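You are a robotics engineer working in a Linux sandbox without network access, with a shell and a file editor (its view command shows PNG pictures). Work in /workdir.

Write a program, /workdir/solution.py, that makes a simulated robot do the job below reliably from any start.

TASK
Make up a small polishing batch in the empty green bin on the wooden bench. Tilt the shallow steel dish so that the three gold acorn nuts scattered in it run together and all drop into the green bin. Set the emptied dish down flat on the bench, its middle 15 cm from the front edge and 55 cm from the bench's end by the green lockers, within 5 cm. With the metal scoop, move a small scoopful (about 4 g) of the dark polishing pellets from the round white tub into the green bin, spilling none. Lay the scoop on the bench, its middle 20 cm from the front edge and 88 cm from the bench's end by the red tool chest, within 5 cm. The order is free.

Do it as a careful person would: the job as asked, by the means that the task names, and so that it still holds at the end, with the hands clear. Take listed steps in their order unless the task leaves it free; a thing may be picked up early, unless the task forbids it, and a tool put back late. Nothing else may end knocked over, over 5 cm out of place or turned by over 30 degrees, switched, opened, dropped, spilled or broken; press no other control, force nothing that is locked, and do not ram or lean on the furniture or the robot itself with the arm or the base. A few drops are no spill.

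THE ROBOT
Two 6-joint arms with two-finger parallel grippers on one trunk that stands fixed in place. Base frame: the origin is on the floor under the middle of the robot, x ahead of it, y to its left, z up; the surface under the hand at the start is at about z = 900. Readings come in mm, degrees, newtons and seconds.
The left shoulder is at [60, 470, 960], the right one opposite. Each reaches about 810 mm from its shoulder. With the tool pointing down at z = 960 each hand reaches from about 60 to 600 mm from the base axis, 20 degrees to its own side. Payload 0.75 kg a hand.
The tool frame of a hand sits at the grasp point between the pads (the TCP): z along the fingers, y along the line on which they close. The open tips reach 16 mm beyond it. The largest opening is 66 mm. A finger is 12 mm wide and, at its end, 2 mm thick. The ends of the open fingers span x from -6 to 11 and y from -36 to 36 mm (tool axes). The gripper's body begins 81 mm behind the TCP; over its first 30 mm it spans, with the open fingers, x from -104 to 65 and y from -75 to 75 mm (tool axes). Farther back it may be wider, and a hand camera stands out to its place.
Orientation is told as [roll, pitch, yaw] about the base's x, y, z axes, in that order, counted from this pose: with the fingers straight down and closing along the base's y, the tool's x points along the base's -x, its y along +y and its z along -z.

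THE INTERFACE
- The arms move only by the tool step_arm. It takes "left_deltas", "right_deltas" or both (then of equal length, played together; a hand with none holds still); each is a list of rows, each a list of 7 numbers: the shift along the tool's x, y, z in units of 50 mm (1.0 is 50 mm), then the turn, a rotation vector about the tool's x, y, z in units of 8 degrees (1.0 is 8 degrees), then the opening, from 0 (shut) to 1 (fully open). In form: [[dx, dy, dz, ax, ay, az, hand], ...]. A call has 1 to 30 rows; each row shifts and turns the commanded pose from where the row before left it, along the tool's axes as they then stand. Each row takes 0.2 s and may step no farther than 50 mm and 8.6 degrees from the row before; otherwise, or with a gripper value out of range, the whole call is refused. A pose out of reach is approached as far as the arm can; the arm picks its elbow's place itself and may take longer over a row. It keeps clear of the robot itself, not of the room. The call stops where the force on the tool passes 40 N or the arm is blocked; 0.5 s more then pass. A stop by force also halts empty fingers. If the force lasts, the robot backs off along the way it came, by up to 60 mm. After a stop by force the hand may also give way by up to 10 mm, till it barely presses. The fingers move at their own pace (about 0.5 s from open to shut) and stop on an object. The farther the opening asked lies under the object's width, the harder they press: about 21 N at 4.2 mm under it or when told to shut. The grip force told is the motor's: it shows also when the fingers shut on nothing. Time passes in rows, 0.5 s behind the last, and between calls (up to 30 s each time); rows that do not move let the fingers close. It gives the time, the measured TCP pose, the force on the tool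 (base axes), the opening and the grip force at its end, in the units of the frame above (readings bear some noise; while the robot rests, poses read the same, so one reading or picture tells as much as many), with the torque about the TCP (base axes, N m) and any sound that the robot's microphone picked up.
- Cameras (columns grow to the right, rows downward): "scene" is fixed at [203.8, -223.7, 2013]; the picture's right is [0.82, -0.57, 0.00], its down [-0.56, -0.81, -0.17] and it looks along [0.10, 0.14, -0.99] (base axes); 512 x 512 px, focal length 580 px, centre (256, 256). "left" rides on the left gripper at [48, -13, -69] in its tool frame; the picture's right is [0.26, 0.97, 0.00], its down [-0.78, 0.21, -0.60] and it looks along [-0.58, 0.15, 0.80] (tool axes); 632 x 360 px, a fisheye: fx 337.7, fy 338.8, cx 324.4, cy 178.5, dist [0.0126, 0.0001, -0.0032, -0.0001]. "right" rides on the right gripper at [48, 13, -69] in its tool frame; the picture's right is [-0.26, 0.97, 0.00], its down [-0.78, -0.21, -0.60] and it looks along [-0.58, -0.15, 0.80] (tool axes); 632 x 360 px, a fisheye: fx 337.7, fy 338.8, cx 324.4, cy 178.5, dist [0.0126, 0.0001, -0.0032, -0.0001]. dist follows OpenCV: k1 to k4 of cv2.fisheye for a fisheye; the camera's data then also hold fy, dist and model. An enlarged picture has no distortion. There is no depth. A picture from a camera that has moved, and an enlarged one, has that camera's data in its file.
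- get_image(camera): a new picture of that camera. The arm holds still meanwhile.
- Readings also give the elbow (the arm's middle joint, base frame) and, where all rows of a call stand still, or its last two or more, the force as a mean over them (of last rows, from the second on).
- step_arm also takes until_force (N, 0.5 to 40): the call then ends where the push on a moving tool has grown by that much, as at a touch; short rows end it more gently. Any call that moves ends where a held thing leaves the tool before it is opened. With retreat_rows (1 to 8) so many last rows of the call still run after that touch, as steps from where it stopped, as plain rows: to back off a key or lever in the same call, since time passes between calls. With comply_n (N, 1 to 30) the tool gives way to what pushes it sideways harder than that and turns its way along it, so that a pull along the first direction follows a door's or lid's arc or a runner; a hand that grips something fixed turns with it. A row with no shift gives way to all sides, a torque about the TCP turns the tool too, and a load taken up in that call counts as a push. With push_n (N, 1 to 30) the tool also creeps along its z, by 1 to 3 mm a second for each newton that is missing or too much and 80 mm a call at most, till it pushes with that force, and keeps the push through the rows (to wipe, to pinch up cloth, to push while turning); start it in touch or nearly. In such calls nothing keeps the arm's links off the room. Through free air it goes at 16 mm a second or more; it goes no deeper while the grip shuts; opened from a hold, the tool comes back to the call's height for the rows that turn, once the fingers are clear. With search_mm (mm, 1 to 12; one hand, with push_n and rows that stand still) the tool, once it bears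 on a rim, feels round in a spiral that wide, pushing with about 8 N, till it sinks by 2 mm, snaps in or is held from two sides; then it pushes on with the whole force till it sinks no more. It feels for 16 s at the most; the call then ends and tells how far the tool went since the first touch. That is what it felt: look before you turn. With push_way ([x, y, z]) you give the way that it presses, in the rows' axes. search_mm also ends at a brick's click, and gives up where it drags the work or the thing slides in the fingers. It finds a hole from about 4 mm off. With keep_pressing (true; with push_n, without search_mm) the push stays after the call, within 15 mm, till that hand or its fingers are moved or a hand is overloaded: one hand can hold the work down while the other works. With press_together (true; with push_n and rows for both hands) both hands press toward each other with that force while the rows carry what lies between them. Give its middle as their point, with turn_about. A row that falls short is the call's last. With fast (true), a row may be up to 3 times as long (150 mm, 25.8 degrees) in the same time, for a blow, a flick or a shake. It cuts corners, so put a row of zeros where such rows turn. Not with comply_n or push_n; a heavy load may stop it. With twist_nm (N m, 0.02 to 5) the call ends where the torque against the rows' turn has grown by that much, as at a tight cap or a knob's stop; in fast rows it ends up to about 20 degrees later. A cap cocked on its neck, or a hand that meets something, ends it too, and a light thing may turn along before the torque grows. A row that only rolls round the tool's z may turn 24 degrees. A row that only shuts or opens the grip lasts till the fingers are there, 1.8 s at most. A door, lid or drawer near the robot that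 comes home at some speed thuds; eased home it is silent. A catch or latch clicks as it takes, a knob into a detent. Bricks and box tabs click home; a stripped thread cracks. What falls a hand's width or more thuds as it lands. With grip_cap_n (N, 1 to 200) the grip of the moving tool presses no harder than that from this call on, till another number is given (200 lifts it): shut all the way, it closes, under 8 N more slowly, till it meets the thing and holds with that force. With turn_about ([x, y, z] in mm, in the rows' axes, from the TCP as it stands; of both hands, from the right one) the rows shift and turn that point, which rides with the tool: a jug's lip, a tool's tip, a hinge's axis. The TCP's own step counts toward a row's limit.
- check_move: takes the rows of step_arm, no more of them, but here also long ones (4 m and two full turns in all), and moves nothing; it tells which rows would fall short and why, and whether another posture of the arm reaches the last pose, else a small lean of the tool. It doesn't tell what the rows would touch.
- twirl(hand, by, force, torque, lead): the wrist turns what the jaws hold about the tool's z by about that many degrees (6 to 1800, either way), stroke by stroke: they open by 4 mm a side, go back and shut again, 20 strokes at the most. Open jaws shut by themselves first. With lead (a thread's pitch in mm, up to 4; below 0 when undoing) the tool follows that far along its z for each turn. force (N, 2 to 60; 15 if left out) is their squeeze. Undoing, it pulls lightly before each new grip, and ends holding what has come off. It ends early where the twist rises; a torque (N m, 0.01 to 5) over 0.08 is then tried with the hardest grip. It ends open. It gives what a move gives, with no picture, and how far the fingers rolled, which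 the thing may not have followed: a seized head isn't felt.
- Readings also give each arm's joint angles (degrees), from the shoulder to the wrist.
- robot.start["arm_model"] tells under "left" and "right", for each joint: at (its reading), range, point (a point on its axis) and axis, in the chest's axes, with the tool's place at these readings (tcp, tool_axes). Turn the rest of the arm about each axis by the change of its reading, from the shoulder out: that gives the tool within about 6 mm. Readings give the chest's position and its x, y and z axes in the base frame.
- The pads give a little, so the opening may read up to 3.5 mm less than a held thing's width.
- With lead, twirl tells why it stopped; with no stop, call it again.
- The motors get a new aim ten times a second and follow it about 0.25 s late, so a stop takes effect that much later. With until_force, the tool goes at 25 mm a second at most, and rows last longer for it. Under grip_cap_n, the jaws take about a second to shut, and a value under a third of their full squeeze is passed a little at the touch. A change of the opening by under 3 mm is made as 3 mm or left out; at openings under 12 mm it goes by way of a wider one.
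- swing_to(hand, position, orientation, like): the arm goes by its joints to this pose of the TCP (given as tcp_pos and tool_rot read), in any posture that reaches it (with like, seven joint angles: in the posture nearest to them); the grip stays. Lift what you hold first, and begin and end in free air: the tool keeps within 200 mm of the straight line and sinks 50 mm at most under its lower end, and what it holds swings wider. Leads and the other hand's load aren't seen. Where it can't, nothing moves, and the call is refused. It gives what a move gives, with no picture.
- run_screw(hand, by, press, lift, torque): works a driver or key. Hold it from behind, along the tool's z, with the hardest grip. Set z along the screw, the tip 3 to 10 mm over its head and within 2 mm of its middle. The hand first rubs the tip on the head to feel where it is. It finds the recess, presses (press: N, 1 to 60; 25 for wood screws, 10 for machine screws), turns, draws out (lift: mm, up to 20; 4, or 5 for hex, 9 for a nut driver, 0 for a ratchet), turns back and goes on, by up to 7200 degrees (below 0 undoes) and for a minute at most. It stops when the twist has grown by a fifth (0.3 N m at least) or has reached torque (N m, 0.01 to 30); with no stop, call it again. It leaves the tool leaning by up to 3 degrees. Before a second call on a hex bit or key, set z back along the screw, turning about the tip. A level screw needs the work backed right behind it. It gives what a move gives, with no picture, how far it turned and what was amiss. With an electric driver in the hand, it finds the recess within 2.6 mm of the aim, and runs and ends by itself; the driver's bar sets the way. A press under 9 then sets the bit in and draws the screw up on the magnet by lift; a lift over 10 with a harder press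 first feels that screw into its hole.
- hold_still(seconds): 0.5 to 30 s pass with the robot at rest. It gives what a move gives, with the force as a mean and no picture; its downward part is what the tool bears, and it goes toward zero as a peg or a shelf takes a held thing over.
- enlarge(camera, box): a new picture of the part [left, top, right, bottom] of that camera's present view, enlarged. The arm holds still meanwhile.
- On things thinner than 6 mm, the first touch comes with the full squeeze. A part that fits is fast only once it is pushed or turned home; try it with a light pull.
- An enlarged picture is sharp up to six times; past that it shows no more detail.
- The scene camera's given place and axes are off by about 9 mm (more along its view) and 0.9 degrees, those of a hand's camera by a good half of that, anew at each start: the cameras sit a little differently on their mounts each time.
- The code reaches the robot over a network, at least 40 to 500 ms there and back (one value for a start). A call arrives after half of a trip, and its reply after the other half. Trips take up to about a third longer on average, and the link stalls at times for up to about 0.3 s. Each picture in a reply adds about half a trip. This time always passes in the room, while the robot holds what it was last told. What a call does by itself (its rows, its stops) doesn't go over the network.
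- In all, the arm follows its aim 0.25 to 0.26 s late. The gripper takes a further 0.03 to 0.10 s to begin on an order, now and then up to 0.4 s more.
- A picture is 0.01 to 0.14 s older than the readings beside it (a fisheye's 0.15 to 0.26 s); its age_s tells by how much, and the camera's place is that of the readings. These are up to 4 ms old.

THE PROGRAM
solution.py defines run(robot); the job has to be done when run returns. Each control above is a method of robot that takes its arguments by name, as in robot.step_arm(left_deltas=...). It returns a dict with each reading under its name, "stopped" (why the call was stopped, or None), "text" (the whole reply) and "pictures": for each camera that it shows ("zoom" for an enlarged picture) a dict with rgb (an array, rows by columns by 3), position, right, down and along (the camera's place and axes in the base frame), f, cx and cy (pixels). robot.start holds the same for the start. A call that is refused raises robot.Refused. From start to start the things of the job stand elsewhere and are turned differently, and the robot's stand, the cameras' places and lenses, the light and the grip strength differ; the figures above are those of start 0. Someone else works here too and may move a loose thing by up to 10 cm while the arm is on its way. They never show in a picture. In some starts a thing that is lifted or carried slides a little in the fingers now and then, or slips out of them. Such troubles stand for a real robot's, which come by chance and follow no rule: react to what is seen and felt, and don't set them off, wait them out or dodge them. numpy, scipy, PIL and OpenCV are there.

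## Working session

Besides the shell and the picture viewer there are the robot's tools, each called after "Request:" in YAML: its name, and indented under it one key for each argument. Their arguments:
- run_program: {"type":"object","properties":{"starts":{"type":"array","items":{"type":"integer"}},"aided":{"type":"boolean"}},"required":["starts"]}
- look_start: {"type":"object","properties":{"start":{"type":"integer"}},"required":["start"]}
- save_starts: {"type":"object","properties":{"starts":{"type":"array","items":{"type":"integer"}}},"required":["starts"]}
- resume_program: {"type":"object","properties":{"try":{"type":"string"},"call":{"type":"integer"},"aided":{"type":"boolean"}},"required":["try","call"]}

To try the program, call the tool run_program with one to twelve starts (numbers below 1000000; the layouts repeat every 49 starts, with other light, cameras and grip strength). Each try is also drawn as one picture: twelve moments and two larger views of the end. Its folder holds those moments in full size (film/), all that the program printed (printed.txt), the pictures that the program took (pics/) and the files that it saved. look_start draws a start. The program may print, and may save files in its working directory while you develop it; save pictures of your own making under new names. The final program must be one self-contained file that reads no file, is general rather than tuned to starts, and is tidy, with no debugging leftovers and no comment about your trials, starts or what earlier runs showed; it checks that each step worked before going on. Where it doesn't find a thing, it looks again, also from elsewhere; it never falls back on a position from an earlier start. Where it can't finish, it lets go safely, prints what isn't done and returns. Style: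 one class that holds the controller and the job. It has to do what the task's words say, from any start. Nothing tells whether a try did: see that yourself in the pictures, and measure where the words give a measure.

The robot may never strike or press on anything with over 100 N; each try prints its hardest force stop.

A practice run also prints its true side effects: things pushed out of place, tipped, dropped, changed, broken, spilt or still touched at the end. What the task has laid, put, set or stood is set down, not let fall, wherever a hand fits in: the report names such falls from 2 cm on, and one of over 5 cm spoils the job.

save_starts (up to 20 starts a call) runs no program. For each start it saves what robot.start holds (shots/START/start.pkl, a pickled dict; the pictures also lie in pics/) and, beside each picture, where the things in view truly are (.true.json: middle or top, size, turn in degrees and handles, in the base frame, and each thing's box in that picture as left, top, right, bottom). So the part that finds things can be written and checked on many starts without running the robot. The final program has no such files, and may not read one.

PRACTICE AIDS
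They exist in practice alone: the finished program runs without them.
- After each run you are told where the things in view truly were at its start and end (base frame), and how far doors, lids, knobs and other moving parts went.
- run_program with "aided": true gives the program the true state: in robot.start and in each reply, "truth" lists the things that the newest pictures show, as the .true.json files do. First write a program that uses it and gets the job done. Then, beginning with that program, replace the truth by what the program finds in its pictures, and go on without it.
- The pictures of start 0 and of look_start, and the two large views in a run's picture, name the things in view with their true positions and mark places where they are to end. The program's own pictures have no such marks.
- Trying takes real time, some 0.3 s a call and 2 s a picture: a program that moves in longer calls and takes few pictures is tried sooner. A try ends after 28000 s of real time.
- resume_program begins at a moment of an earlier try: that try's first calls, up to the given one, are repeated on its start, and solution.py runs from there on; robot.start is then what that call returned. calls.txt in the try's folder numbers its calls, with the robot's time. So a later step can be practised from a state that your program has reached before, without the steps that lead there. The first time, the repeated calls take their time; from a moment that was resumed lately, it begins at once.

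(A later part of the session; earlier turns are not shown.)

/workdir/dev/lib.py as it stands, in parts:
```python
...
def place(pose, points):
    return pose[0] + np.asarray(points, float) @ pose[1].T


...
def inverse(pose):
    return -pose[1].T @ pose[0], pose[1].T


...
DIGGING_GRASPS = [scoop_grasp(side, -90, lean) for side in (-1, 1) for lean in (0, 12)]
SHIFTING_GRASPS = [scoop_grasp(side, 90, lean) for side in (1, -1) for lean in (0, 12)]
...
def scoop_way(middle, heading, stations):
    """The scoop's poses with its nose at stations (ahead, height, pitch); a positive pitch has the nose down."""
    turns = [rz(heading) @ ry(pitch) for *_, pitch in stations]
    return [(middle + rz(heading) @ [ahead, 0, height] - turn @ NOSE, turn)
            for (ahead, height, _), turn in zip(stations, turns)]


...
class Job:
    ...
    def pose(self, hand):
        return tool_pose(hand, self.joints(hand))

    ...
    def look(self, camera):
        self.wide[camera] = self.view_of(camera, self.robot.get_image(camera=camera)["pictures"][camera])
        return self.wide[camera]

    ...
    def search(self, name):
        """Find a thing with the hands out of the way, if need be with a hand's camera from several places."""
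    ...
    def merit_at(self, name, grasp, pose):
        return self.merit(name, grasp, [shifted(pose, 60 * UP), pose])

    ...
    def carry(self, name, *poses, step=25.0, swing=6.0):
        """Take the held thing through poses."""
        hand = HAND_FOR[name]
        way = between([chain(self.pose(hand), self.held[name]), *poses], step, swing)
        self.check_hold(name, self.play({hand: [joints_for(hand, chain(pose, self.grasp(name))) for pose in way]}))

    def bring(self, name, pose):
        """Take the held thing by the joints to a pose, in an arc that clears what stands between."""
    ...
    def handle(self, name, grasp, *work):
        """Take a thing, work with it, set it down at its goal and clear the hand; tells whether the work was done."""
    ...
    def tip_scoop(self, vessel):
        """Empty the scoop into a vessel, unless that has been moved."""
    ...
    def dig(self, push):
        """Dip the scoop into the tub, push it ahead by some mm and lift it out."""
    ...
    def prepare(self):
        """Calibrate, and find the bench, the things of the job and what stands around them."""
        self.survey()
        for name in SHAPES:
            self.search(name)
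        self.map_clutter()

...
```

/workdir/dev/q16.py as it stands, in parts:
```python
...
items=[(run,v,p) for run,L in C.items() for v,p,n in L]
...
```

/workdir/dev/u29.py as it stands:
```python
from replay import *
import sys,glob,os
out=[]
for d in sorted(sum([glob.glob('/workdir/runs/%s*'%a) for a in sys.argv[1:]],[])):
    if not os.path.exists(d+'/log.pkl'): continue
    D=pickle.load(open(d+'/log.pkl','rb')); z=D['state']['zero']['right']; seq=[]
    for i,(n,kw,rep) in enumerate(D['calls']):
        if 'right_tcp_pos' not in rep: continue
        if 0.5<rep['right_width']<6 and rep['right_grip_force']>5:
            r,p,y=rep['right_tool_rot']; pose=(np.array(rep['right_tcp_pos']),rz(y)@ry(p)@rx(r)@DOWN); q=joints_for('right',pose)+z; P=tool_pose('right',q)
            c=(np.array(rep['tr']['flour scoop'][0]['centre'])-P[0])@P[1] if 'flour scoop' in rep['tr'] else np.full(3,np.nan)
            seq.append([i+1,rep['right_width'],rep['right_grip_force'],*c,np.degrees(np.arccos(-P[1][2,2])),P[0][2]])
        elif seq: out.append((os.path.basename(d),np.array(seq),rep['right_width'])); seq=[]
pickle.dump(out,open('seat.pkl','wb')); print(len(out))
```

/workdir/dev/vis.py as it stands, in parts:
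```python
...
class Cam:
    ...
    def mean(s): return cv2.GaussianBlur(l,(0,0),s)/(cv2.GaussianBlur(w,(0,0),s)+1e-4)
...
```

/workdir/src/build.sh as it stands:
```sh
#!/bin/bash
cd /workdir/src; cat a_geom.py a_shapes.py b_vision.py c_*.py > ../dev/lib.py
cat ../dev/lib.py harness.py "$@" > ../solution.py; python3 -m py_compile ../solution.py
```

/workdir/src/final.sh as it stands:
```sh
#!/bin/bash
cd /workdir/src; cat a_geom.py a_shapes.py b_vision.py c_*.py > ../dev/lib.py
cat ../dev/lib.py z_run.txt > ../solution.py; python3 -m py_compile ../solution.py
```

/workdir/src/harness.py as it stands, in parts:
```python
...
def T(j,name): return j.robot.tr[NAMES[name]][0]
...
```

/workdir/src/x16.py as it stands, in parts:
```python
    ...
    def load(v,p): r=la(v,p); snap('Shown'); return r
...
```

View /workdir/dev/m.png

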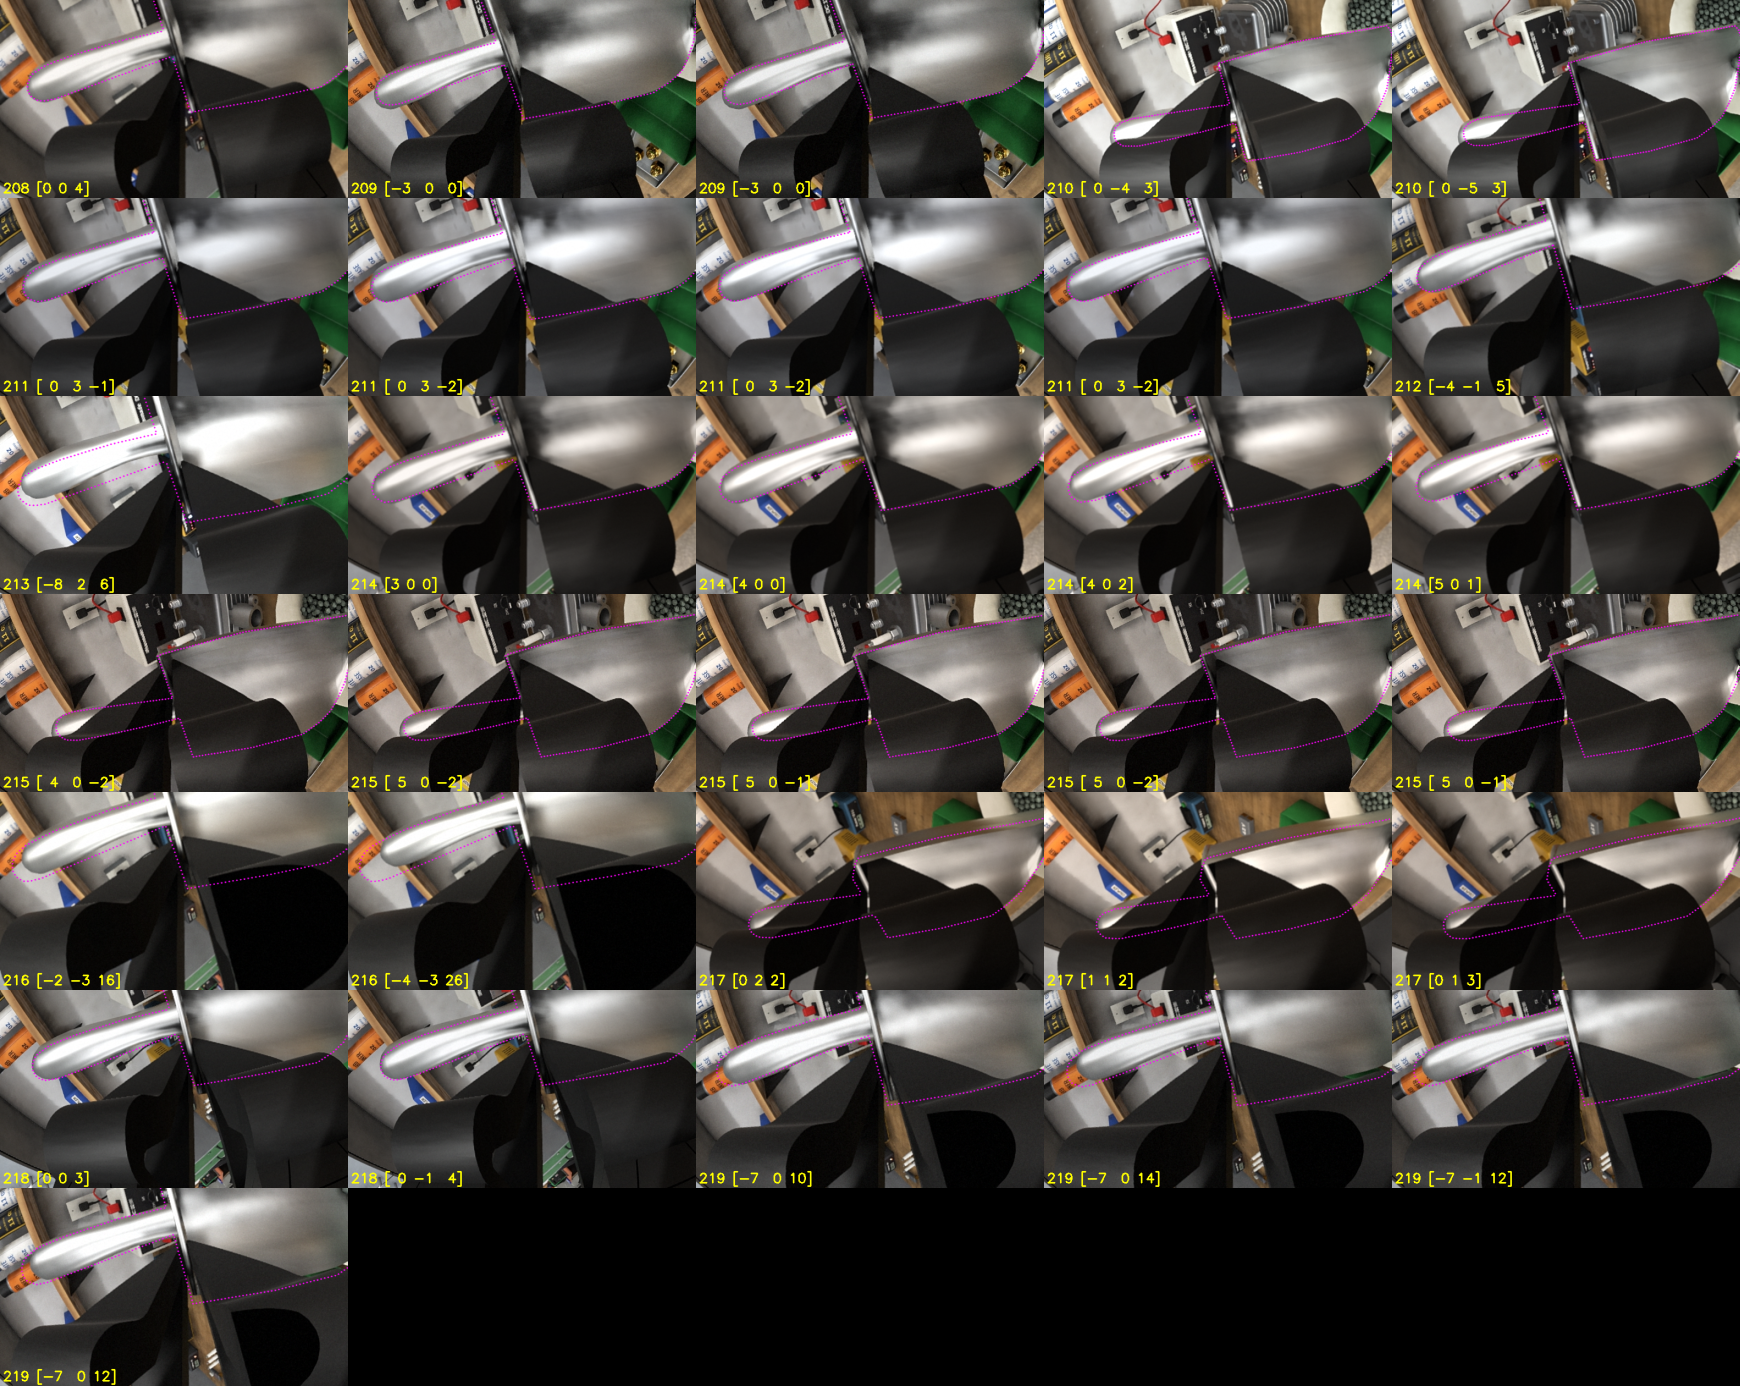

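```bash
cd /workdir/dev; python3 u29.py 030 031 032 033 035 036 037 038 039 040 044; cat > u34.py <<'E'
import pickle,numpy as np
np.set_printoptions(precision=1,suppress=True,linewidth=220)
S=pickle.load(open('seat.pkl','rb')); R={}
for name,s,w in S:
    s=s[~np.isnan(s[:,5])]
    if len(s)<10 or s[:,6].max()<70: continue
    k=np.where(np.abs(s[:,6]-55)<4)[0]
    if not len(k): continue
    first=s[k[0],5]-s[0,5]; last=s[k[-1],5]-s[0,5]
    R.setdefault(s[0,3]>3,[]).append((s[0,2],first,last-first,s[-1,5]-s[0,5],len(s),w<1))
for k,v in R.items():
    v=np.array(v); print('side -1' if k else 'side +1',len(v),'lost',v[:,5].sum())
    for i,n in ((1,'bring'),(2,'digs'),(3,'end')): print('  ',n,np.percentile(v[:,i],[10,50,75,90,95,100]),(v[:,i]>10).sum())
    for lo,hi in ((0,20),(20,25),(25,30),(30,60)):
        u=v[(v[:,0]>=lo)&(v[:,0]<hi)]
        if len(u): print('   force',lo,hi,len(u),'digs mean %.1f'%u[:,2].mean(),'end>10',(u[:,3]>10).sum())
E
python3 u34.py
```

```text
146
side -1 113 lost 1.0
   bring [-2.8  1.   4.   8.  13.2 29.1] 7
   digs [-0.4  0.5  4.4  8.5 14.4 27.6] 8
   end [-0.6  2.1 10.3 19.9 23.1 27.1] 31
   force 20 25 22 digs mean 1.0 end>10 1
   force 25 30 29 digs mean 2.7 end>10 9
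   force 30 60 62 digs mean 3.8 end>10 21
side +1 13 lost 1.0
   bring [-2.6  1.6  5.6  5.9  6.6  7.6] 0
   digs [-0.4  1.1  5.5 16.3 17.5 17.6] 3
   end [-0.5  5.2  8.6 12.1 16.9 23.1] 2
   force 20 25 4 digs mean 5.7 end>10 1
   force 25 30 2 digs mean 0.0 end>10 0
   force 30 60 7 digs mean 4.9 end>10 1
```

```bash
cd /workdir/dev; cat > u35.py <<'E'
import pickle,numpy as np
S=pickle.load(open('seat.pkl','rb')); R={}
for name,s,w in S:
    s=s[~np.isnan(s[:,5])]
    if len(s)<10 or s[:,6].max()<70: continue
    d=np.diff(s[:,5]); k=d.argmax()
    R.setdefault((round(s[0,2]),int(name[9:])),[]).append('%d%s'%(s[-1,5]-s[0,5],'(j%d@%d)'%(d[k],s[k+1,6]) if d[k]>9 else ''))
last=None
for (f,n),v in sorted(R.items()):
    print(('\n%d N: '%f if f!=last else '')+'#%d '%n+','.join(v),end='  '); last=f
E
python3 u35.py
```

```text
20 N: #117 2  
21 N: #0 13,9,3  #34 0  #123 -1  #135 -1  
22 N: #34 0,0  #133 0,0  #218 0  
23 N: #45 0  #210 -1  
24 N: #12 0  #21 6,1,12,9,7  #107 -1,0  #120 3  #165 0  
25 N: #2 10,18  #127 0  #214 1  
26 N: #2 4,12  #27 9  #127 0  #139 10  #219 8  
27 N: #33 0,0,0,0  #142 7  #163 3  
28 N: #6 1,-2,0,-5,2,1,1  #15 1  #33 0  #142 12  #145 7  
29 N: #1 11,17,22(j21@1),22  #15 1  
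30 N: #102 0  #121 0  #217 0  
31 N: #192 1  #215 0  
32 N: #14 8  #28 4  #39 0  #124 3  #128 0  
33 N: #3 0  #5 1  #7 21(j9@55),27,25,2,12  #8 20(j21@6),10(j14@54),13,9(j12@55)  #11 14,1  #13 9  #14 7  #16 24(j16@3)  #18 15,9,0,1  #28 12,23,23,24(j16@8)  #39 1,0  #48 5,2,-1,9  #115 21(j16@11)  #118 17  #129 7  #130 6  #134 0,0  #136 -2,0  #138 4,3  #140 1(j9@55)  #141 11  #144 1,23(j22@55)  #147 0  #171 0  #180 20  #181 0  #186 9  #195 1  #209 2  #211 1  #212 0  #213 10  #216 17(j10@55)  
34 N: #10 0  #130 10  #136 0  #195 0  #208 4  
```

```bash
cd /workdir/src; cat > x21.py <<'E'
def experiment(j):
    j.prepare(); j.robot.calls.clear(); cap=[200]
    def grip(hand,opening):
        j.jaws[hand]=opening
        j.now=j.robot.step_arm(**{hand+'_deltas':[[0.0]*6+[opening]]*(2 if opening else 6)},grip_cap_n=cap[0])
    j.grip=grip
    def seat():
        j.look('right'); j.robot.calls.clear(); return place(inverse(j.pose('right')),T(j,'scoop')['centre'])[2]
    def work():
        z=seat(); tub=j.things['tub'][0]
        shown,=scoop_way(tub,185,[(5,128,55)]); j.bring('scoop',shown); Z=[seat()-z]
        try:
            for d in range(5):
                j.dig(12); j.carry('scoop',shown,step=15,swing=4); Z.append(seat()-z)
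                if Z[-1]>20: break
                if d==2: j.tip_scoop('tub')
            j.tip_scoop('tub')
        finally: print('cap',cap[0],'F %.0f'%j.now['right_grip_force'],np.int32(Z))
    for k in range(4):
        scoop=j.search('scoop'); j.search('tub'); cap[0]=(200,20,20,200)[k]
        grasp=max(DIGGING_GRASPS,key=lambda g:min(j.merit_at('scoop',g,scoop),12))
        if j.merit_at('scoop',grasp,scoop)<-50:
            j.handle('scoop',max(SHIFTING_GRASPS,key=lambda g:j.merit_at('scoop',g,scoop))); continue
        j.handle('scoop',grasp,work)
E
./build.sh x21.py
```

```text
(no output)
```

Request:
run_program:
  starts: [7,18,118,180,186,141,213,216]
  aided: true

```text
start 7: the program ran to its end; ended at 719 s after 317 calls; force stops 0; side effects: none; picture: runs/045_start7/film.png
truly, at the start (base frame, mm): parts dish middle [420.0, 200.0, 912.0], turned 0.0 degrees; finished bin middle [420.0, 30.0, 930.0], turned 90.0 degrees; tarnished acorn nut middle [390.0, 220.0, 919.0], turned 0.0 degrees; tarnished acorn nut middle [420.0, 175.0, 919.0], turned 0.0 degrees; tarnished acorn nut middle [450.0, 220.0, 919.0], turned 0.0 degrees; main bench top top [680.0, -200.0, 900.0], turned -90.0 degrees; flour scoop middle [374.0, -342.0, 921.0], turned -141.0 degrees; tub of tumbling media middle [349.0, -127.0, 940.0], turned -88.0 degrees; idle screw middle [599.0, -350.0, 970.0], turned to 0.0 degrees (shut 0.0, open 180.0); carburettor top middle [650.0, -350.0, 1025.0], turned -90.0 degrees; new spark plug middle [640.0, 460.0, 944.0], turned 0.0 degrees; used spark plug middle [640.0, 420.0, 944.0], turned 0.0 degrees; sooty spark plug middle [640.0, 380.0, 944.0], turned 0.0 degrees; horn fuse middle [650.0, -514.0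, 937.0], turned -90.0 degrees; bearing drawer middle [440.0, -444.0, 767.0], slid to 0.0 (shut 0.0, open 304.0); choke knob middle [678.0, -388.0, 998.0], slid to -0.0 (shut 0.0, open 15.0)
truly, at the end (base frame, mm): parts dish middle [420.0, 200.0, 912.0], turned 0.0 degrees; finished bin middle [420.0, 30.0, 930.0], turned 90.0 degrees; tarnished acorn nut middle [390.0, 220.0, 919.0], turned 0.0 degrees; tarnished acorn nut middle [420.0, 175.0, 919.0], turned 0.0 degrees; tarnished acorn nut middle [450.0, 220.0, 919.0], turned 0.0 degrees; main bench top top [680.0, -200.0, 900.0], turned -90.0 degrees; flour scoop middle [414.0, -159.0, 999.0], turned -23.0 degrees; tub of tumbling media middle [349.0, -127.0, 940.0], turned -88.0 degrees
truly, parts that move: idle screw turns from 0 (shut) to 180 (open) degrees: 0 at the start, 0 to 0 on the way, 0 at the end; bearing drawer slides from 0 (shut) to 304 (open) mm: 0 at the start, 0 to 0 on the way, 0 at the end; choke knob slides from 0 (shut) to 15 (open) mm: -0 at the start, -0 to -0 on the way, -0 at the end; relay drawer slides from 0 (shut) to 304 (open) mm: 0 at the start, 0 to 0 on the way, 0 at the end; fuse drawer slides from 0 (shut) to 304 (open) mm: 0 at the start, 0 to 0 on the way, 0 at the end; voltage dial turns from 0 (shut) to 180 (open) degrees: 0 at the start, 0 to 0 on the way, 0 at the end
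cap 200 F 33 [0 1 1 1 9 9]
cap 20 F 20 [ 0  0  6  6 10 12]
STOP 12 row 20 (right hand): the held thing left the tool; the comm
Interrupted: the scoop is not in the hand
cap 20 F 8 [-1 -1  4  8]
Interrupted: the scoop is not in the hand
Traceback (most recent call last):
  File "solution.py", line 1194, in run
    try: experiment(j)
         ~~~~~~~~~~^^^
  File "solution.py", line 1216, in experiment
    scoop=j.search('scoop'); j.search('tub'); cap[0]=(200,20,20,200)[k]
  File "solution.py", line 766, in search
    raise RuntimeError(f"the {name} was not found")
RuntimeError: the scoop was not found

start 18: the program ran to its end; ended at 617 s after 333 calls; force stops 0; side effects: flour scoop was let fall 3 cm into its place; picture: runs/045_start18/film.png
truly, at the start (base frame, mm): parts dish middle [470.0, 250.0, 912.0], turned 0.0 degrees; finished bin middle [470.0, 80.0, 930.0], turned 90.0 degrees; tarnished acorn nut middle [440.0, 270.0, 919.0], turned 0.0 degrees; tarnished acorn nut middle [470.0, 225.0, 919.0], turned 0.0 degrees; tarnished acorn nut middle [500.0, 270.0, 919.0], turned 0.0 degrees; main bench top top [730.0, -150.0, 900.0], turned -90.0 degrees; flour scoop middle [434.0, -311.0, 921.0], turned 23.0 degrees; tub of tumbling media middle [417.0, -77.0, 940.0], turned 89.0 degrees; idle screw middle [649.0, -300.0, 970.0], turned to 0.0 degrees (shut 0.0, open 180.0); bearing drawer middle [490.0, -394.0, 767.0], slid to 0.0 (shut 0.0, open 304.0); used spark plug middle [690.0, 470.0, 944.0], turned 0.0 degrees; sooty spark plug middle [690.0, 430.0, 944.0], turned 0.0 degrees; new spark plug middle [690.0, 510.0, 944.0], turned 0.0 degrees
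truly, at the end (base frame, mm): parts dish middle [470.0, 250.0, 912.0], turned 0.0 degrees; finished bin middle [470.0, 80.0, 930.0], turned 90.0 degrees; tarnished acorn nut middle [440.0, 270.0, 919.0], turned 0.0 degrees; tarnished acorn nut middle [470.0, 225.0, 919.0], turned 0.0 degrees; tarnished acorn nut middle [500.0, 270.0, 919.0], turned 0.0 degrees; main bench top top [730.0, -150.0, 900.0], turned -90.0 degrees; flour scoop middle [518.0, -338.0, 921.0], turned -140.0 degrees; tub of tumbling media middle [417.0, -77.0, 940.0], turned 89.0 degrees
truly, parts that move: idle screw turns from 0 (shut) to 180 (open) degrees: 0 at the start, 0 to 0 on the way, 0 at the end; bearing drawer slides from 0 (shut) to 304 (open) mm: 0 at the start, 0 to 0 on the way, 0 at the end; choke knob slides from 0 (shut) to 15 (open) mm: -0 at the start, -0 to -0 on the way, -0 at the end; fuse drawer slides from 0 (shut) to 304 (open) mm: 0 at the start, 0 to 0 on the way, 0 at the end; relay drawer slides from 0 (shut) to 304 (open) mm: 0 at the start, 0 to 0 on the way, 0 at the end; voltage dial turns from 0 (shut) to 180 (open) degrees: 0 at the start, 0 to 0 on the way, 0 at the end
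cap 200 F 33 [0 0 0 3 5 5]
cap 20 F 21 [0 0 0 0 5 5]
cap 20 F 20 [0 2 2 2 8 8]
STOP 36 row 5 (right hand): the held thing left the tool; the comma
Interrupted: the scoop is not in the hand

start 118: the program ran to its end; ended at 612 s after 333 calls; force stops 0; side effects: none; picture: runs/045_start118/film.png
truly, at the start (base frame, mm): parts dish middle [470.0, 200.0, 912.0], turned 0.0 degrees; finished bin middle [493.0, 34.0, 930.0], turned -94.0 degrees; tarnished acorn nut middle [440.0, 220.0, 919.0], turned 0.0 degrees; tarnished acorn nut middle [470.0, 175.0, 919.0], turned 0.0 degrees; tarnished acorn nut middle [500.0, 220.0, 919.0], turned 0.0 degrees; main bench top top [730.0, -200.0, 900.0], turned -90.0 degrees; flour scoop middle [420.0, -412.0, 921.0], turned -125.0 degrees; tub of tumbling media middle [431.0, -145.0, 940.0], turned 16.0 degrees; idle screw middle [649.0, -350.0, 970.0], turned to 0.0 degrees (shut 0.0, open 180.0); bearing drawer middle [490.0, -444.0, 767.0], slid to 0.0 (shut 0.0, open 304.0); carburettor top middle [700.0, -350.0, 1025.0], turned -90.0 degrees; relay drawer middle [490.0, 533.0, 767.0], slid to 0.0 (shut 0.0, open 304.0); new spark plug middle [690.0, 460.0, 944.0], turned 0.0 degrees; used spark plug middle [690.0, 420.0, 944.0], turned 0.0 degrees
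truly, at the end (base frame, mm): parts dish middle [470.0, 200.0, 912.0], turned 0.0 degrees; finished bin middle [493.0, 34.0, 930.0], turned -94.0 degrees; tarnished acorn nut middle [440.0, 220.0, 919.0], turned 0.0 degrees; tarnished acorn nut middle [470.0, 175.0, 919.0], turned 0.0 degrees; tarnished acorn nut middle [500.0, 220.0, 919.0], turned 0.0 degrees; main bench top top [730.0, -200.0, 900.0], turned -90.0 degrees; flour scoop middle [519.0, -357.0, 921.0], turned 62.0 degrees; tub of tumbling media middle [431.0, -145.0, 940.0], turned 17.0 degrees
truly, parts that move: idle screw turns from 0 (shut) to 180 (open) degrees: 0 at the start, 0 to 0 on the way, 0 at the end; bearing drawer slides from 0 (shut) to 304 (open) mm: 0 at the start, 0 to 0 on the way, 0 at the end; relay drawer slides from 0 (shut) to 304 (open) mm: 0 at the start, 0 to 0 on the way, 0 at the end; choke knob slides from 0 (shut) to 15 (open) mm: -0 at the start, -0 to -0 on the way, -0 at the end; fuse drawer slides from 0 (shut) to 304 (open) mm: 0 at the start, 0 to 0 on the way, 0 at the end; voltage dial turns from 0 (shut) to 180 (open) degrees: 0 at the start, 0 to 0 on the way, 0 at the end
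cap 200 F 33 [ 2  3 14 14 11 10]
STOP 35 row 4 (right hand): the held thing left the tool; the comma
Interrupted: the scoop is not in the hand
cap 20 F 20 [2 2 3 8 6 6]
cap 200 F 32 [ 8  7 11 12 15 15]

start 180: the program ran to its end; ended at 641 s after 338 calls; force stops 0; side effects: none; picture: runs/045_start180/film.png
truly, at the start (base frame, mm): parts dish middle [470.0, 200.0, 912.0], turned 0.0 degrees; finished bin middle [470.0, 30.0, 930.0], turned 90.0 degrees; tarnished acorn nut middle [440.0, 220.0, 919.0], turned 0.0 degrees; tarnished acorn nut middle [470.0, 175.0, 919.0], turned 0.0 degrees; tarnished acorn nut middle [500.0, 220.0, 919.0], turned 0.0 degrees; main bench top top [730.0, -200.0, 900.0], turned -90.0 degrees; flour scoop middle [456.0, -397.0, 921.0], turned 99.0 degrees; tub of tumbling media middle [475.0, -123.0, 940.0], turned 180.0 degrees; relay drawer middle [490.0, 533.0, 767.0], slid to 0.0 (shut 0.0, open 304.0); new spark plug middle [690.0, 460.0, 944.0], turned 0.0 degrees
truly, at the end (base frame, mm): parts dish middle [470.0, 200.0, 912.0], turned 0.0 degrees; finished bin middle [470.0, 30.0, 930.0], turned 90.0 degrees; tarnished acorn nut middle [440.0, 220.0, 919.0], turned 0.0 degrees; tarnished acorn nut middle [470.0, 175.0, 919.0], turned 0.0 degrees; tarnished acorn nut middle [500.0, 220.0, 919.0], turned 0.0 degrees; main bench top top [730.0, -200.0, 900.0], turned -90.0 degrees; flour scoop middle [527.0, -359.0, 921.0], turned 60.0 degrees; tub of tumbling media middle [476.0, -123.0, 940.0], turned 180.0 degrees
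truly, parts that move: relay drawer slides from 0 (shut) to 304 (open) mm: 0 at the start, 0 to 0 on the way, 0 at the end; idle screw turns from 0 (shut) to 180 (open) degrees: 0 at the start, 0 to 0 on the way, 0 at the end; bearing drawer slides from 0 (shut) to 304 (open) mm: 0 at the start, 0 to 0 on the way, 0 at the end; choke knob slides from 0 (shut) to 15 (open) mm: -0 at the start, -0 to -0 on the way, -0 at the end; fuse drawer slides from 0 (shut) to 304 (open) mm: 0 at the start, 0 to 0 on the way, 0 at the end; voltage dial turns from 0 (shut) to 180 (open) degrees: 0 at the start, 0 to 0 on the way, 0 at the end; supply switch turns from 0 (shut) to 50 (open) degrees: -0 at the start, -0 to -0 on the way, -0 at the end
cap 20 F 20 [ 0  3 10  9  9 13]
cap 20 F 21 [ 0  0  1 15 15 16]
cap 200 F 33 [-1  0  4  4 13 15]

start 186: the program ran to its end; ended at 776 s after 399 calls; force stops 0; side effects: none; picture: runs/045_start186/film.png
truly, at the start (base frame, mm): parts dish middle [420.0, 250.0, 912.0], turned 0.0 degrees; finished bin middle [420.0, 80.0, 930.0], turned 90.0 degrees; tarnished acorn nut middle [390.0, 270.0, 919.0], turned 0.0 degrees; tarnished acorn nut middle [420.0, 225.0, 919.0], turned 0.0 degrees; tarnished acorn nut middle [450.0, 270.0, 919.0], turned 0.0 degrees; main bench top top [680.0, -150.0, 900.0], turned -90.0 degrees; flour scoop middle [437.0, -280.0, 921.0], turned -154.0 degrees; tub of tumbling media middle [420.0, -90.0, 940.0], turned 0.0 degrees; idle screw middle [599.0, -300.0, 970.0], turned to 0.0 degrees (shut 0.0, open 180.0); used spark plug middle [640.0, 470.0, 944.0], turned 0.0 degrees; new spark plug middle [640.0, 510.0, 944.0], turned 0.0 degrees; sooty spark plug middle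 [640.0, 430.0, 944.0], turned 0.0 degrees; horn fuse middle [650.0, -464.0, 937.0], turned -90.0 degrees; lamp fuse middle [650.0, -510.0, 937.0], turned -90.0 degrees; carburettor top middle [650.0, -300.0, 1025.0], turned -90.0 degrees; fan fuse middle [650.0, -556.0, 937.0], turned -90.0 degrees
truly, at the end (base frame, mm): parts dish middle [420.0, 250.0, 912.0], turned 0.0 degrees; finished bin middle [420.0, 80.0, 930.0], turned 90.0 degrees; tarnished acorn nut middle [390.0, 270.0, 919.0], turned 0.0 degrees; tarnished acorn nut middle [420.0, 225.0, 919.0], turned 0.0 degrees; tarnished acorn nut middle [450.0, 270.0, 919.0], turned 0.0 degrees; main bench top top [680.0, -150.0, 900.0], turned -90.0 degrees; flour scoop middle [480.0, -311.0, 921.0], turned 45.0 degrees; tub of tumbling media middle [426.0, -85.0, 940.0], turned 0.0 degrees
truly, parts that move: idle screw turns from 0 (shut) to 180 (open) degrees: 0 at the start, 0 to 0 on the way, 0 at the end; bearing drawer slides from 0 (shut) to 304 (open) mm: 0 at the start, 0 to 0 on the way, 0 at the end; choke knob slides from 0 (shut) to 15 (open) mm: -0 at the start, -0 to -0 on the way, -0 at the end; fuse drawer slides from 0 (shut) to 304 (open) mm: 0 at the start, 0 to 0 on the way, 0 at the end; relay drawer slides from 0 (shut) to 304 (open) mm: 0 at the start, 0 to 0 on the way, 0 at the end; voltage dial turns from 0 (shut) to 180 (open) degrees: 0 at the start, 0 to 0 on the way, 0 at the end; supply switch turns from 0 (shut) to 50 (open) degrees: -0 at the start, -0 to -0 on the way, -0 at the end
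cap 200 F 33 [5 5 5 5 7 7]
cap 20 F 21 [ 7  7  8  7 14 16]
cap 20 F 21 [ 3  4  4 10 18 17]
cap 200 F 34 [ 4  4 10  9 13 13]

start 141: the program ran to its end; ended at 778 s after 400 calls; force stops 0; side effects: none; picture: runs/045_start141/film.png
truly, at the start (base frame, mm): parts dish middle [420.0, 250.0, 912.0], turned 0.0 degrees; finished bin middle [420.0, 80.0, 930.0], turned 90.0 degrees; tarnished acorn nut middle [390.0, 270.0, 919.0], turned 0.0 degrees; tarnished acorn nut middle [420.0, 225.0, 919.0], turned 0.0 degrees; tarnished acorn nut middle [450.0, 270.0, 919.0], turned 0.0 degrees; main bench top top [680.0, -150.0, 900.0], turned -90.0 degrees; flour scoop middle [465.0, -355.0, 921.0], turned 150.0 degrees; tub of tumbling media middle [413.0, -83.0, 940.0], turned -95.0 degrees; idle screw middle [599.0, -300.0, 970.0], turned to 0.0 degrees (shut 0.0, open 180.0); used spark plug middle [640.0, 470.0, 944.0], turned 0.0 degrees; new spark plug middle [640.0, 510.0, 944.0], turned 0.0 degrees; sooty spark plug middle [640.0, 430.0, 944.0], turned 0.0 degrees; horn fuse middle [650.0, -464.0, 937.0], turned -90.0 degrees; carburettor top middle [650.0, -300.0, 1025.0], turned -90.0 degrees; lamp fuse middle [650.0, -510.0, 937.0], turned -90.0 degrees; fan fuse middle [650.0, -556.0, 937.0], turned -90.0 degrees
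truly, at the end (base frame, mm): parts dish middle [420.0, 250.0, 912.0], turned 0.0 degrees; finished bin middle [420.0, 80.0, 930.0], turned 90.0 degrees; tarnished acorn nut middle [390.0, 270.0, 919.0], turned 0.0 degrees; tarnished acorn nut middle [420.0, 225.0, 919.0], turned 0.0 degrees; tarnished acorn nut middle [450.0, 270.0, 919.0], turned 0.0 degrees; main bench top top [680.0, -150.0, 900.0], turned -90.0 degrees; flour scoop middle [482.0, -315.0, 921.0], turned 58.0 degrees; tub of tumbling media middle [413.0, -83.0, 940.0], turned -95.0 degrees
truly, parts that move: idle screw turns from 0 (shut) to 180 (open) degrees: 0 at the start, 0 to 0 on the way, 0 at the end; choke knob slides from 0 (shut) to 15 (open) mm: -0 at the start, -0 to -0 on the way, -0 at the end; bearing drawer slides from 0 (shut) to 304 (open) mm: 0 at the start, 0 to 0 on the way, 0 at the end; relay drawer slides from 0 (shut) to 304 (open) mm: 0 at the start, 0 to 0 on the way, 0 at the end; voltage dial turns from 0 (shut) to 180 (open) degrees: 0 at the start, 0 to 0 on the way, 0 at the end; fuse drawer slides from 0 (shut) to 304 (open) mm: 0 at the start, 0 to 0 on the way, 0 at the end; supply switch turns from 0 (shut) to 50 (open) degrees: -0 at the start, -0 to -0 on the way, -0 at the end
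cap 200 F 34 [0 2 4 7 8 7]
cap 20 F 22 [-1  7  8  8  8  8]
cap 20 F 20 [2 2 1 1 6 6]
cap 200 F 33 [ 0  2  9  8 15 19]

start 213: the program ran to its end; ended at 802 s after 401 calls; force stops 0; side effects: none; picture: runs/045_start213/film.png
truly, at the start (base frame, mm): parts dish middle [370.0, 150.0, 912.0], turned 0.0 degrees; finished bin middle [370.0, -20.0, 930.0], turned 90.0 degrees; tarnished acorn nut middle [340.0, 170.0, 919.0], turned 0.0 degrees; tarnished acorn nut middle [370.0, 125.0, 919.0], turned 0.0 degrees; tarnished acorn nut middle [400.0, 170.0, 919.0], turned 0.0 degrees; main bench top top [630.0, -250.0, 900.0], turned -90.0 degrees; flour scoop middle [398.0, -365.0, 921.0], turned 155.0 degrees; tub of tumbling media middle [382.0, -182.0, 940.0], turned -3.0 degrees; new spark plug middle [590.0, 410.0, 944.0], turned 0.0 degrees; used spark plug middle [590.0, 370.0, 944.0], turned 0.0 degrees; hex bolt middle [530.0, 650.0, 924.0], turned 17.0 degrees; sooty spark plug middle [590.0, 330.0, 944.0], turned 0.0 degrees; fitted spark plug middle [600.0, -115.0, 1001.0], turned -90.0 degrees; spark plug rack middle [590.0, 350.0, 912.0], turned -90.0 degrees; relay drawer middle [390.0, 483.0, 767.0], slid to 0.0 (shut 0.0, open 304.0); idle screw middle [549.0, -400.0, 970.0], turned to 0.0 degrees (shut 0.0, open 180.0)
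truly, at the end (base frame, mm): parts dish middle [370.0, 150.0, 912.0], turned 0.0 degrees; finished bin middle [370.0, -20.0, 930.0], turned 90.0 degrees; tarnished acorn nut middle [340.0, 170.0, 919.0], turned 0.0 degrees; tarnished acorn nut middle [370.0, 125.0, 919.0], turned 0.0 degrees; tarnished acorn nut middle [400.0, 170.0, 919.0], turned 0.0 degrees; main bench top top [630.0, -250.0, 900.0], turned -90.0 degrees; flour scoop middle [444.0, -415.0, 921.0], turned -119.0 degrees; tub of tumbling media middle [383.0, -183.0, 940.0], turned -2.0 degrees
truly, parts that move: relay drawer slides from 0 (shut) to 304 (open) mm: 0 at the start, 0 to 0 on the way, 0 at the end; idle screw turns from 0 (shut) to 180 (open) degrees: 0 at the start, 0 to 0 on the way, 0 at the end; choke knob slides from 0 (shut) to 15 (open) mm: -0 at the start, -0 to -0 on the way, -0 at the end; bearing drawer slides from 0 (shut) to 304 (open) mm: 0 at the start, 0 to 0 on the way, 0 at the end; remote button slides from 0 (shut) to 5 (open) mm: -0 at the start, -0 to -0 on the way, -0 at the end; fuse drawer slides from 0 (shut) to 304 (open) mm: 0 at the start, 0 to 0 on the way, 0 at the end; voltage dial turns from 0 (shut) to 180 (open) degrees: 0 at the start, 0 to 0 on the way, 0 at the end
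cap 200 F 33 [ 0  1  8  7  7 10]
cap 20 F 22 [-1  0  0  8  8  7]
cap 20 F 20 [ 0  2  5  5  7 10]
cap 200 F 33 [ 0  5  5  6 15 18]

start 216: the program ran to its end; ended at 575 s after 320 calls; force stops 0; side effects: none; picture: runs/045_start216/film.png
truly, at the start (base frame, mm): parts dish middle [470.0, 200.0, 912.0], turned 0.0 degrees; finished bin middle [493.0, 34.0, 930.0], turned -94.0 degrees; tarnished acorn nut middle [440.0, 220.0, 919.0], turned 0.0 degrees; tarnished acorn nut middle [470.0, 175.0, 919.0], turned 0.0 degrees; tarnished acorn nut middle [500.0, 220.0, 919.0], turned 0.0 degrees; main bench top top [730.0, -200.0, 900.0], turned -90.0 degrees; flour scoop middle [420.0, -412.0, 921.0], turned -125.0 degrees; tub of tumbling media middle [431.0, -145.0, 940.0], turned 16.0 degrees; idle screw middle [649.0, -350.0, 970.0], turned to 0.0 degrees (shut 0.0, open 180.0); bearing drawer middle [490.0, -444.0, 767.0], slid to 0.0 (shut 0.0, open 304.0); carburettor top middle [700.0, -350.0, 1025.0], turned -90.0 degrees; relay drawer middle [490.0, 533.0, 767.0], slid to 0.0 (shut 0.0, open 304.0); new spark plug middle [690.0, 460.0, 944.0], turned 0.0 degrees; used spark plug middle [690.0, 420.0, 944.0], turned 0.0 degrees
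truly, at the end (base frame, mm): parts dish middle [470.0, 200.0, 912.0], turned 0.0 degrees; finished bin middle [493.0, 34.0, 930.0], turned -94.0 degrees; tarnished acorn nut middle [440.0, 220.0, 919.0], turned 0.0 degrees; tarnished acorn nut middle [470.0, 175.0, 919.0], turned 0.0 degrees; tarnished acorn nut middle [500.0, 220.0, 919.0], turned 0.0 degrees; main bench top top [730.0, -200.0, 900.0], turned -90.0 degrees; flour scoop middle [536.0, -371.0, 921.0], turned -134.0 degrees; tub of tumbling media middle [434.0, -145.0, 940.0], turned 17.0 degrees
truly, parts that move: idle screw turns from 0 (shut) to 180 (open) degrees: 0 at the start, 0 to 0 on the way, 0 at the end; bearing drawer slides from 0 (shut) to 304 (open) mm: 0 at the start, 0 to 0 on the way, 0 at the end; relay drawer slides from 0 (shut) to 304 (open) mm: 0 at the start, 0 to 0 on the way, 0 at the end; choke knob slides from 0 (shut) to 15 (open) mm: -0 at the start, -0 to -0 on the way, -0 at the end; fuse drawer slides from 0 (shut) to 304 (open) mm: 0 at the start, 0 to 0 on the way, 0 at the end; voltage dial turns from 0 (shut) to 180 (open) degrees: 0 at the start, 0 to 0 on the way, 0 at the end
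cap 200 F 33 [ 5  8  8 13 15 20]
Interrupted: the scoop was not gripped as planned
cap 20 F 20 [ 4  4 11 13 18 20]
cap 200 F 33 [ 8  9  8  9 20]
```

```bash
cd /workdir/src; ./final.sh; cd ..; wc -l solution.py; awk 'length>120' solution.py | wc -l; python3 -m pyflakes solution.py 2>&1 | head; python3 -m pycodestyle --max-line-length=120 solution.py 2>&1 | head -5; grep -nE "open\(|pickle|truth|imwrite|print\(" solution.py; tail -8 solution.py; md5sum solution.py
```

```text
1176 solution.py
0
python3.13: No module named pyflakes
python3.13: No module named pycodestyle
996:            print(f"Interrupted: {trouble}")
1165:            print("Not done: the whole job")
1172:                print(f"Not done: {title}")
                 "setting the dish in its place": [self.tidy, "dish"]}
        for title, step in steps.items():
            if not self.attempt(*step):
                print(f"Not done: {title}")


def run(robot):
    Job(robot).do()
e0c1d796a1081a06ca747d941a6f9a85  solution.py
```

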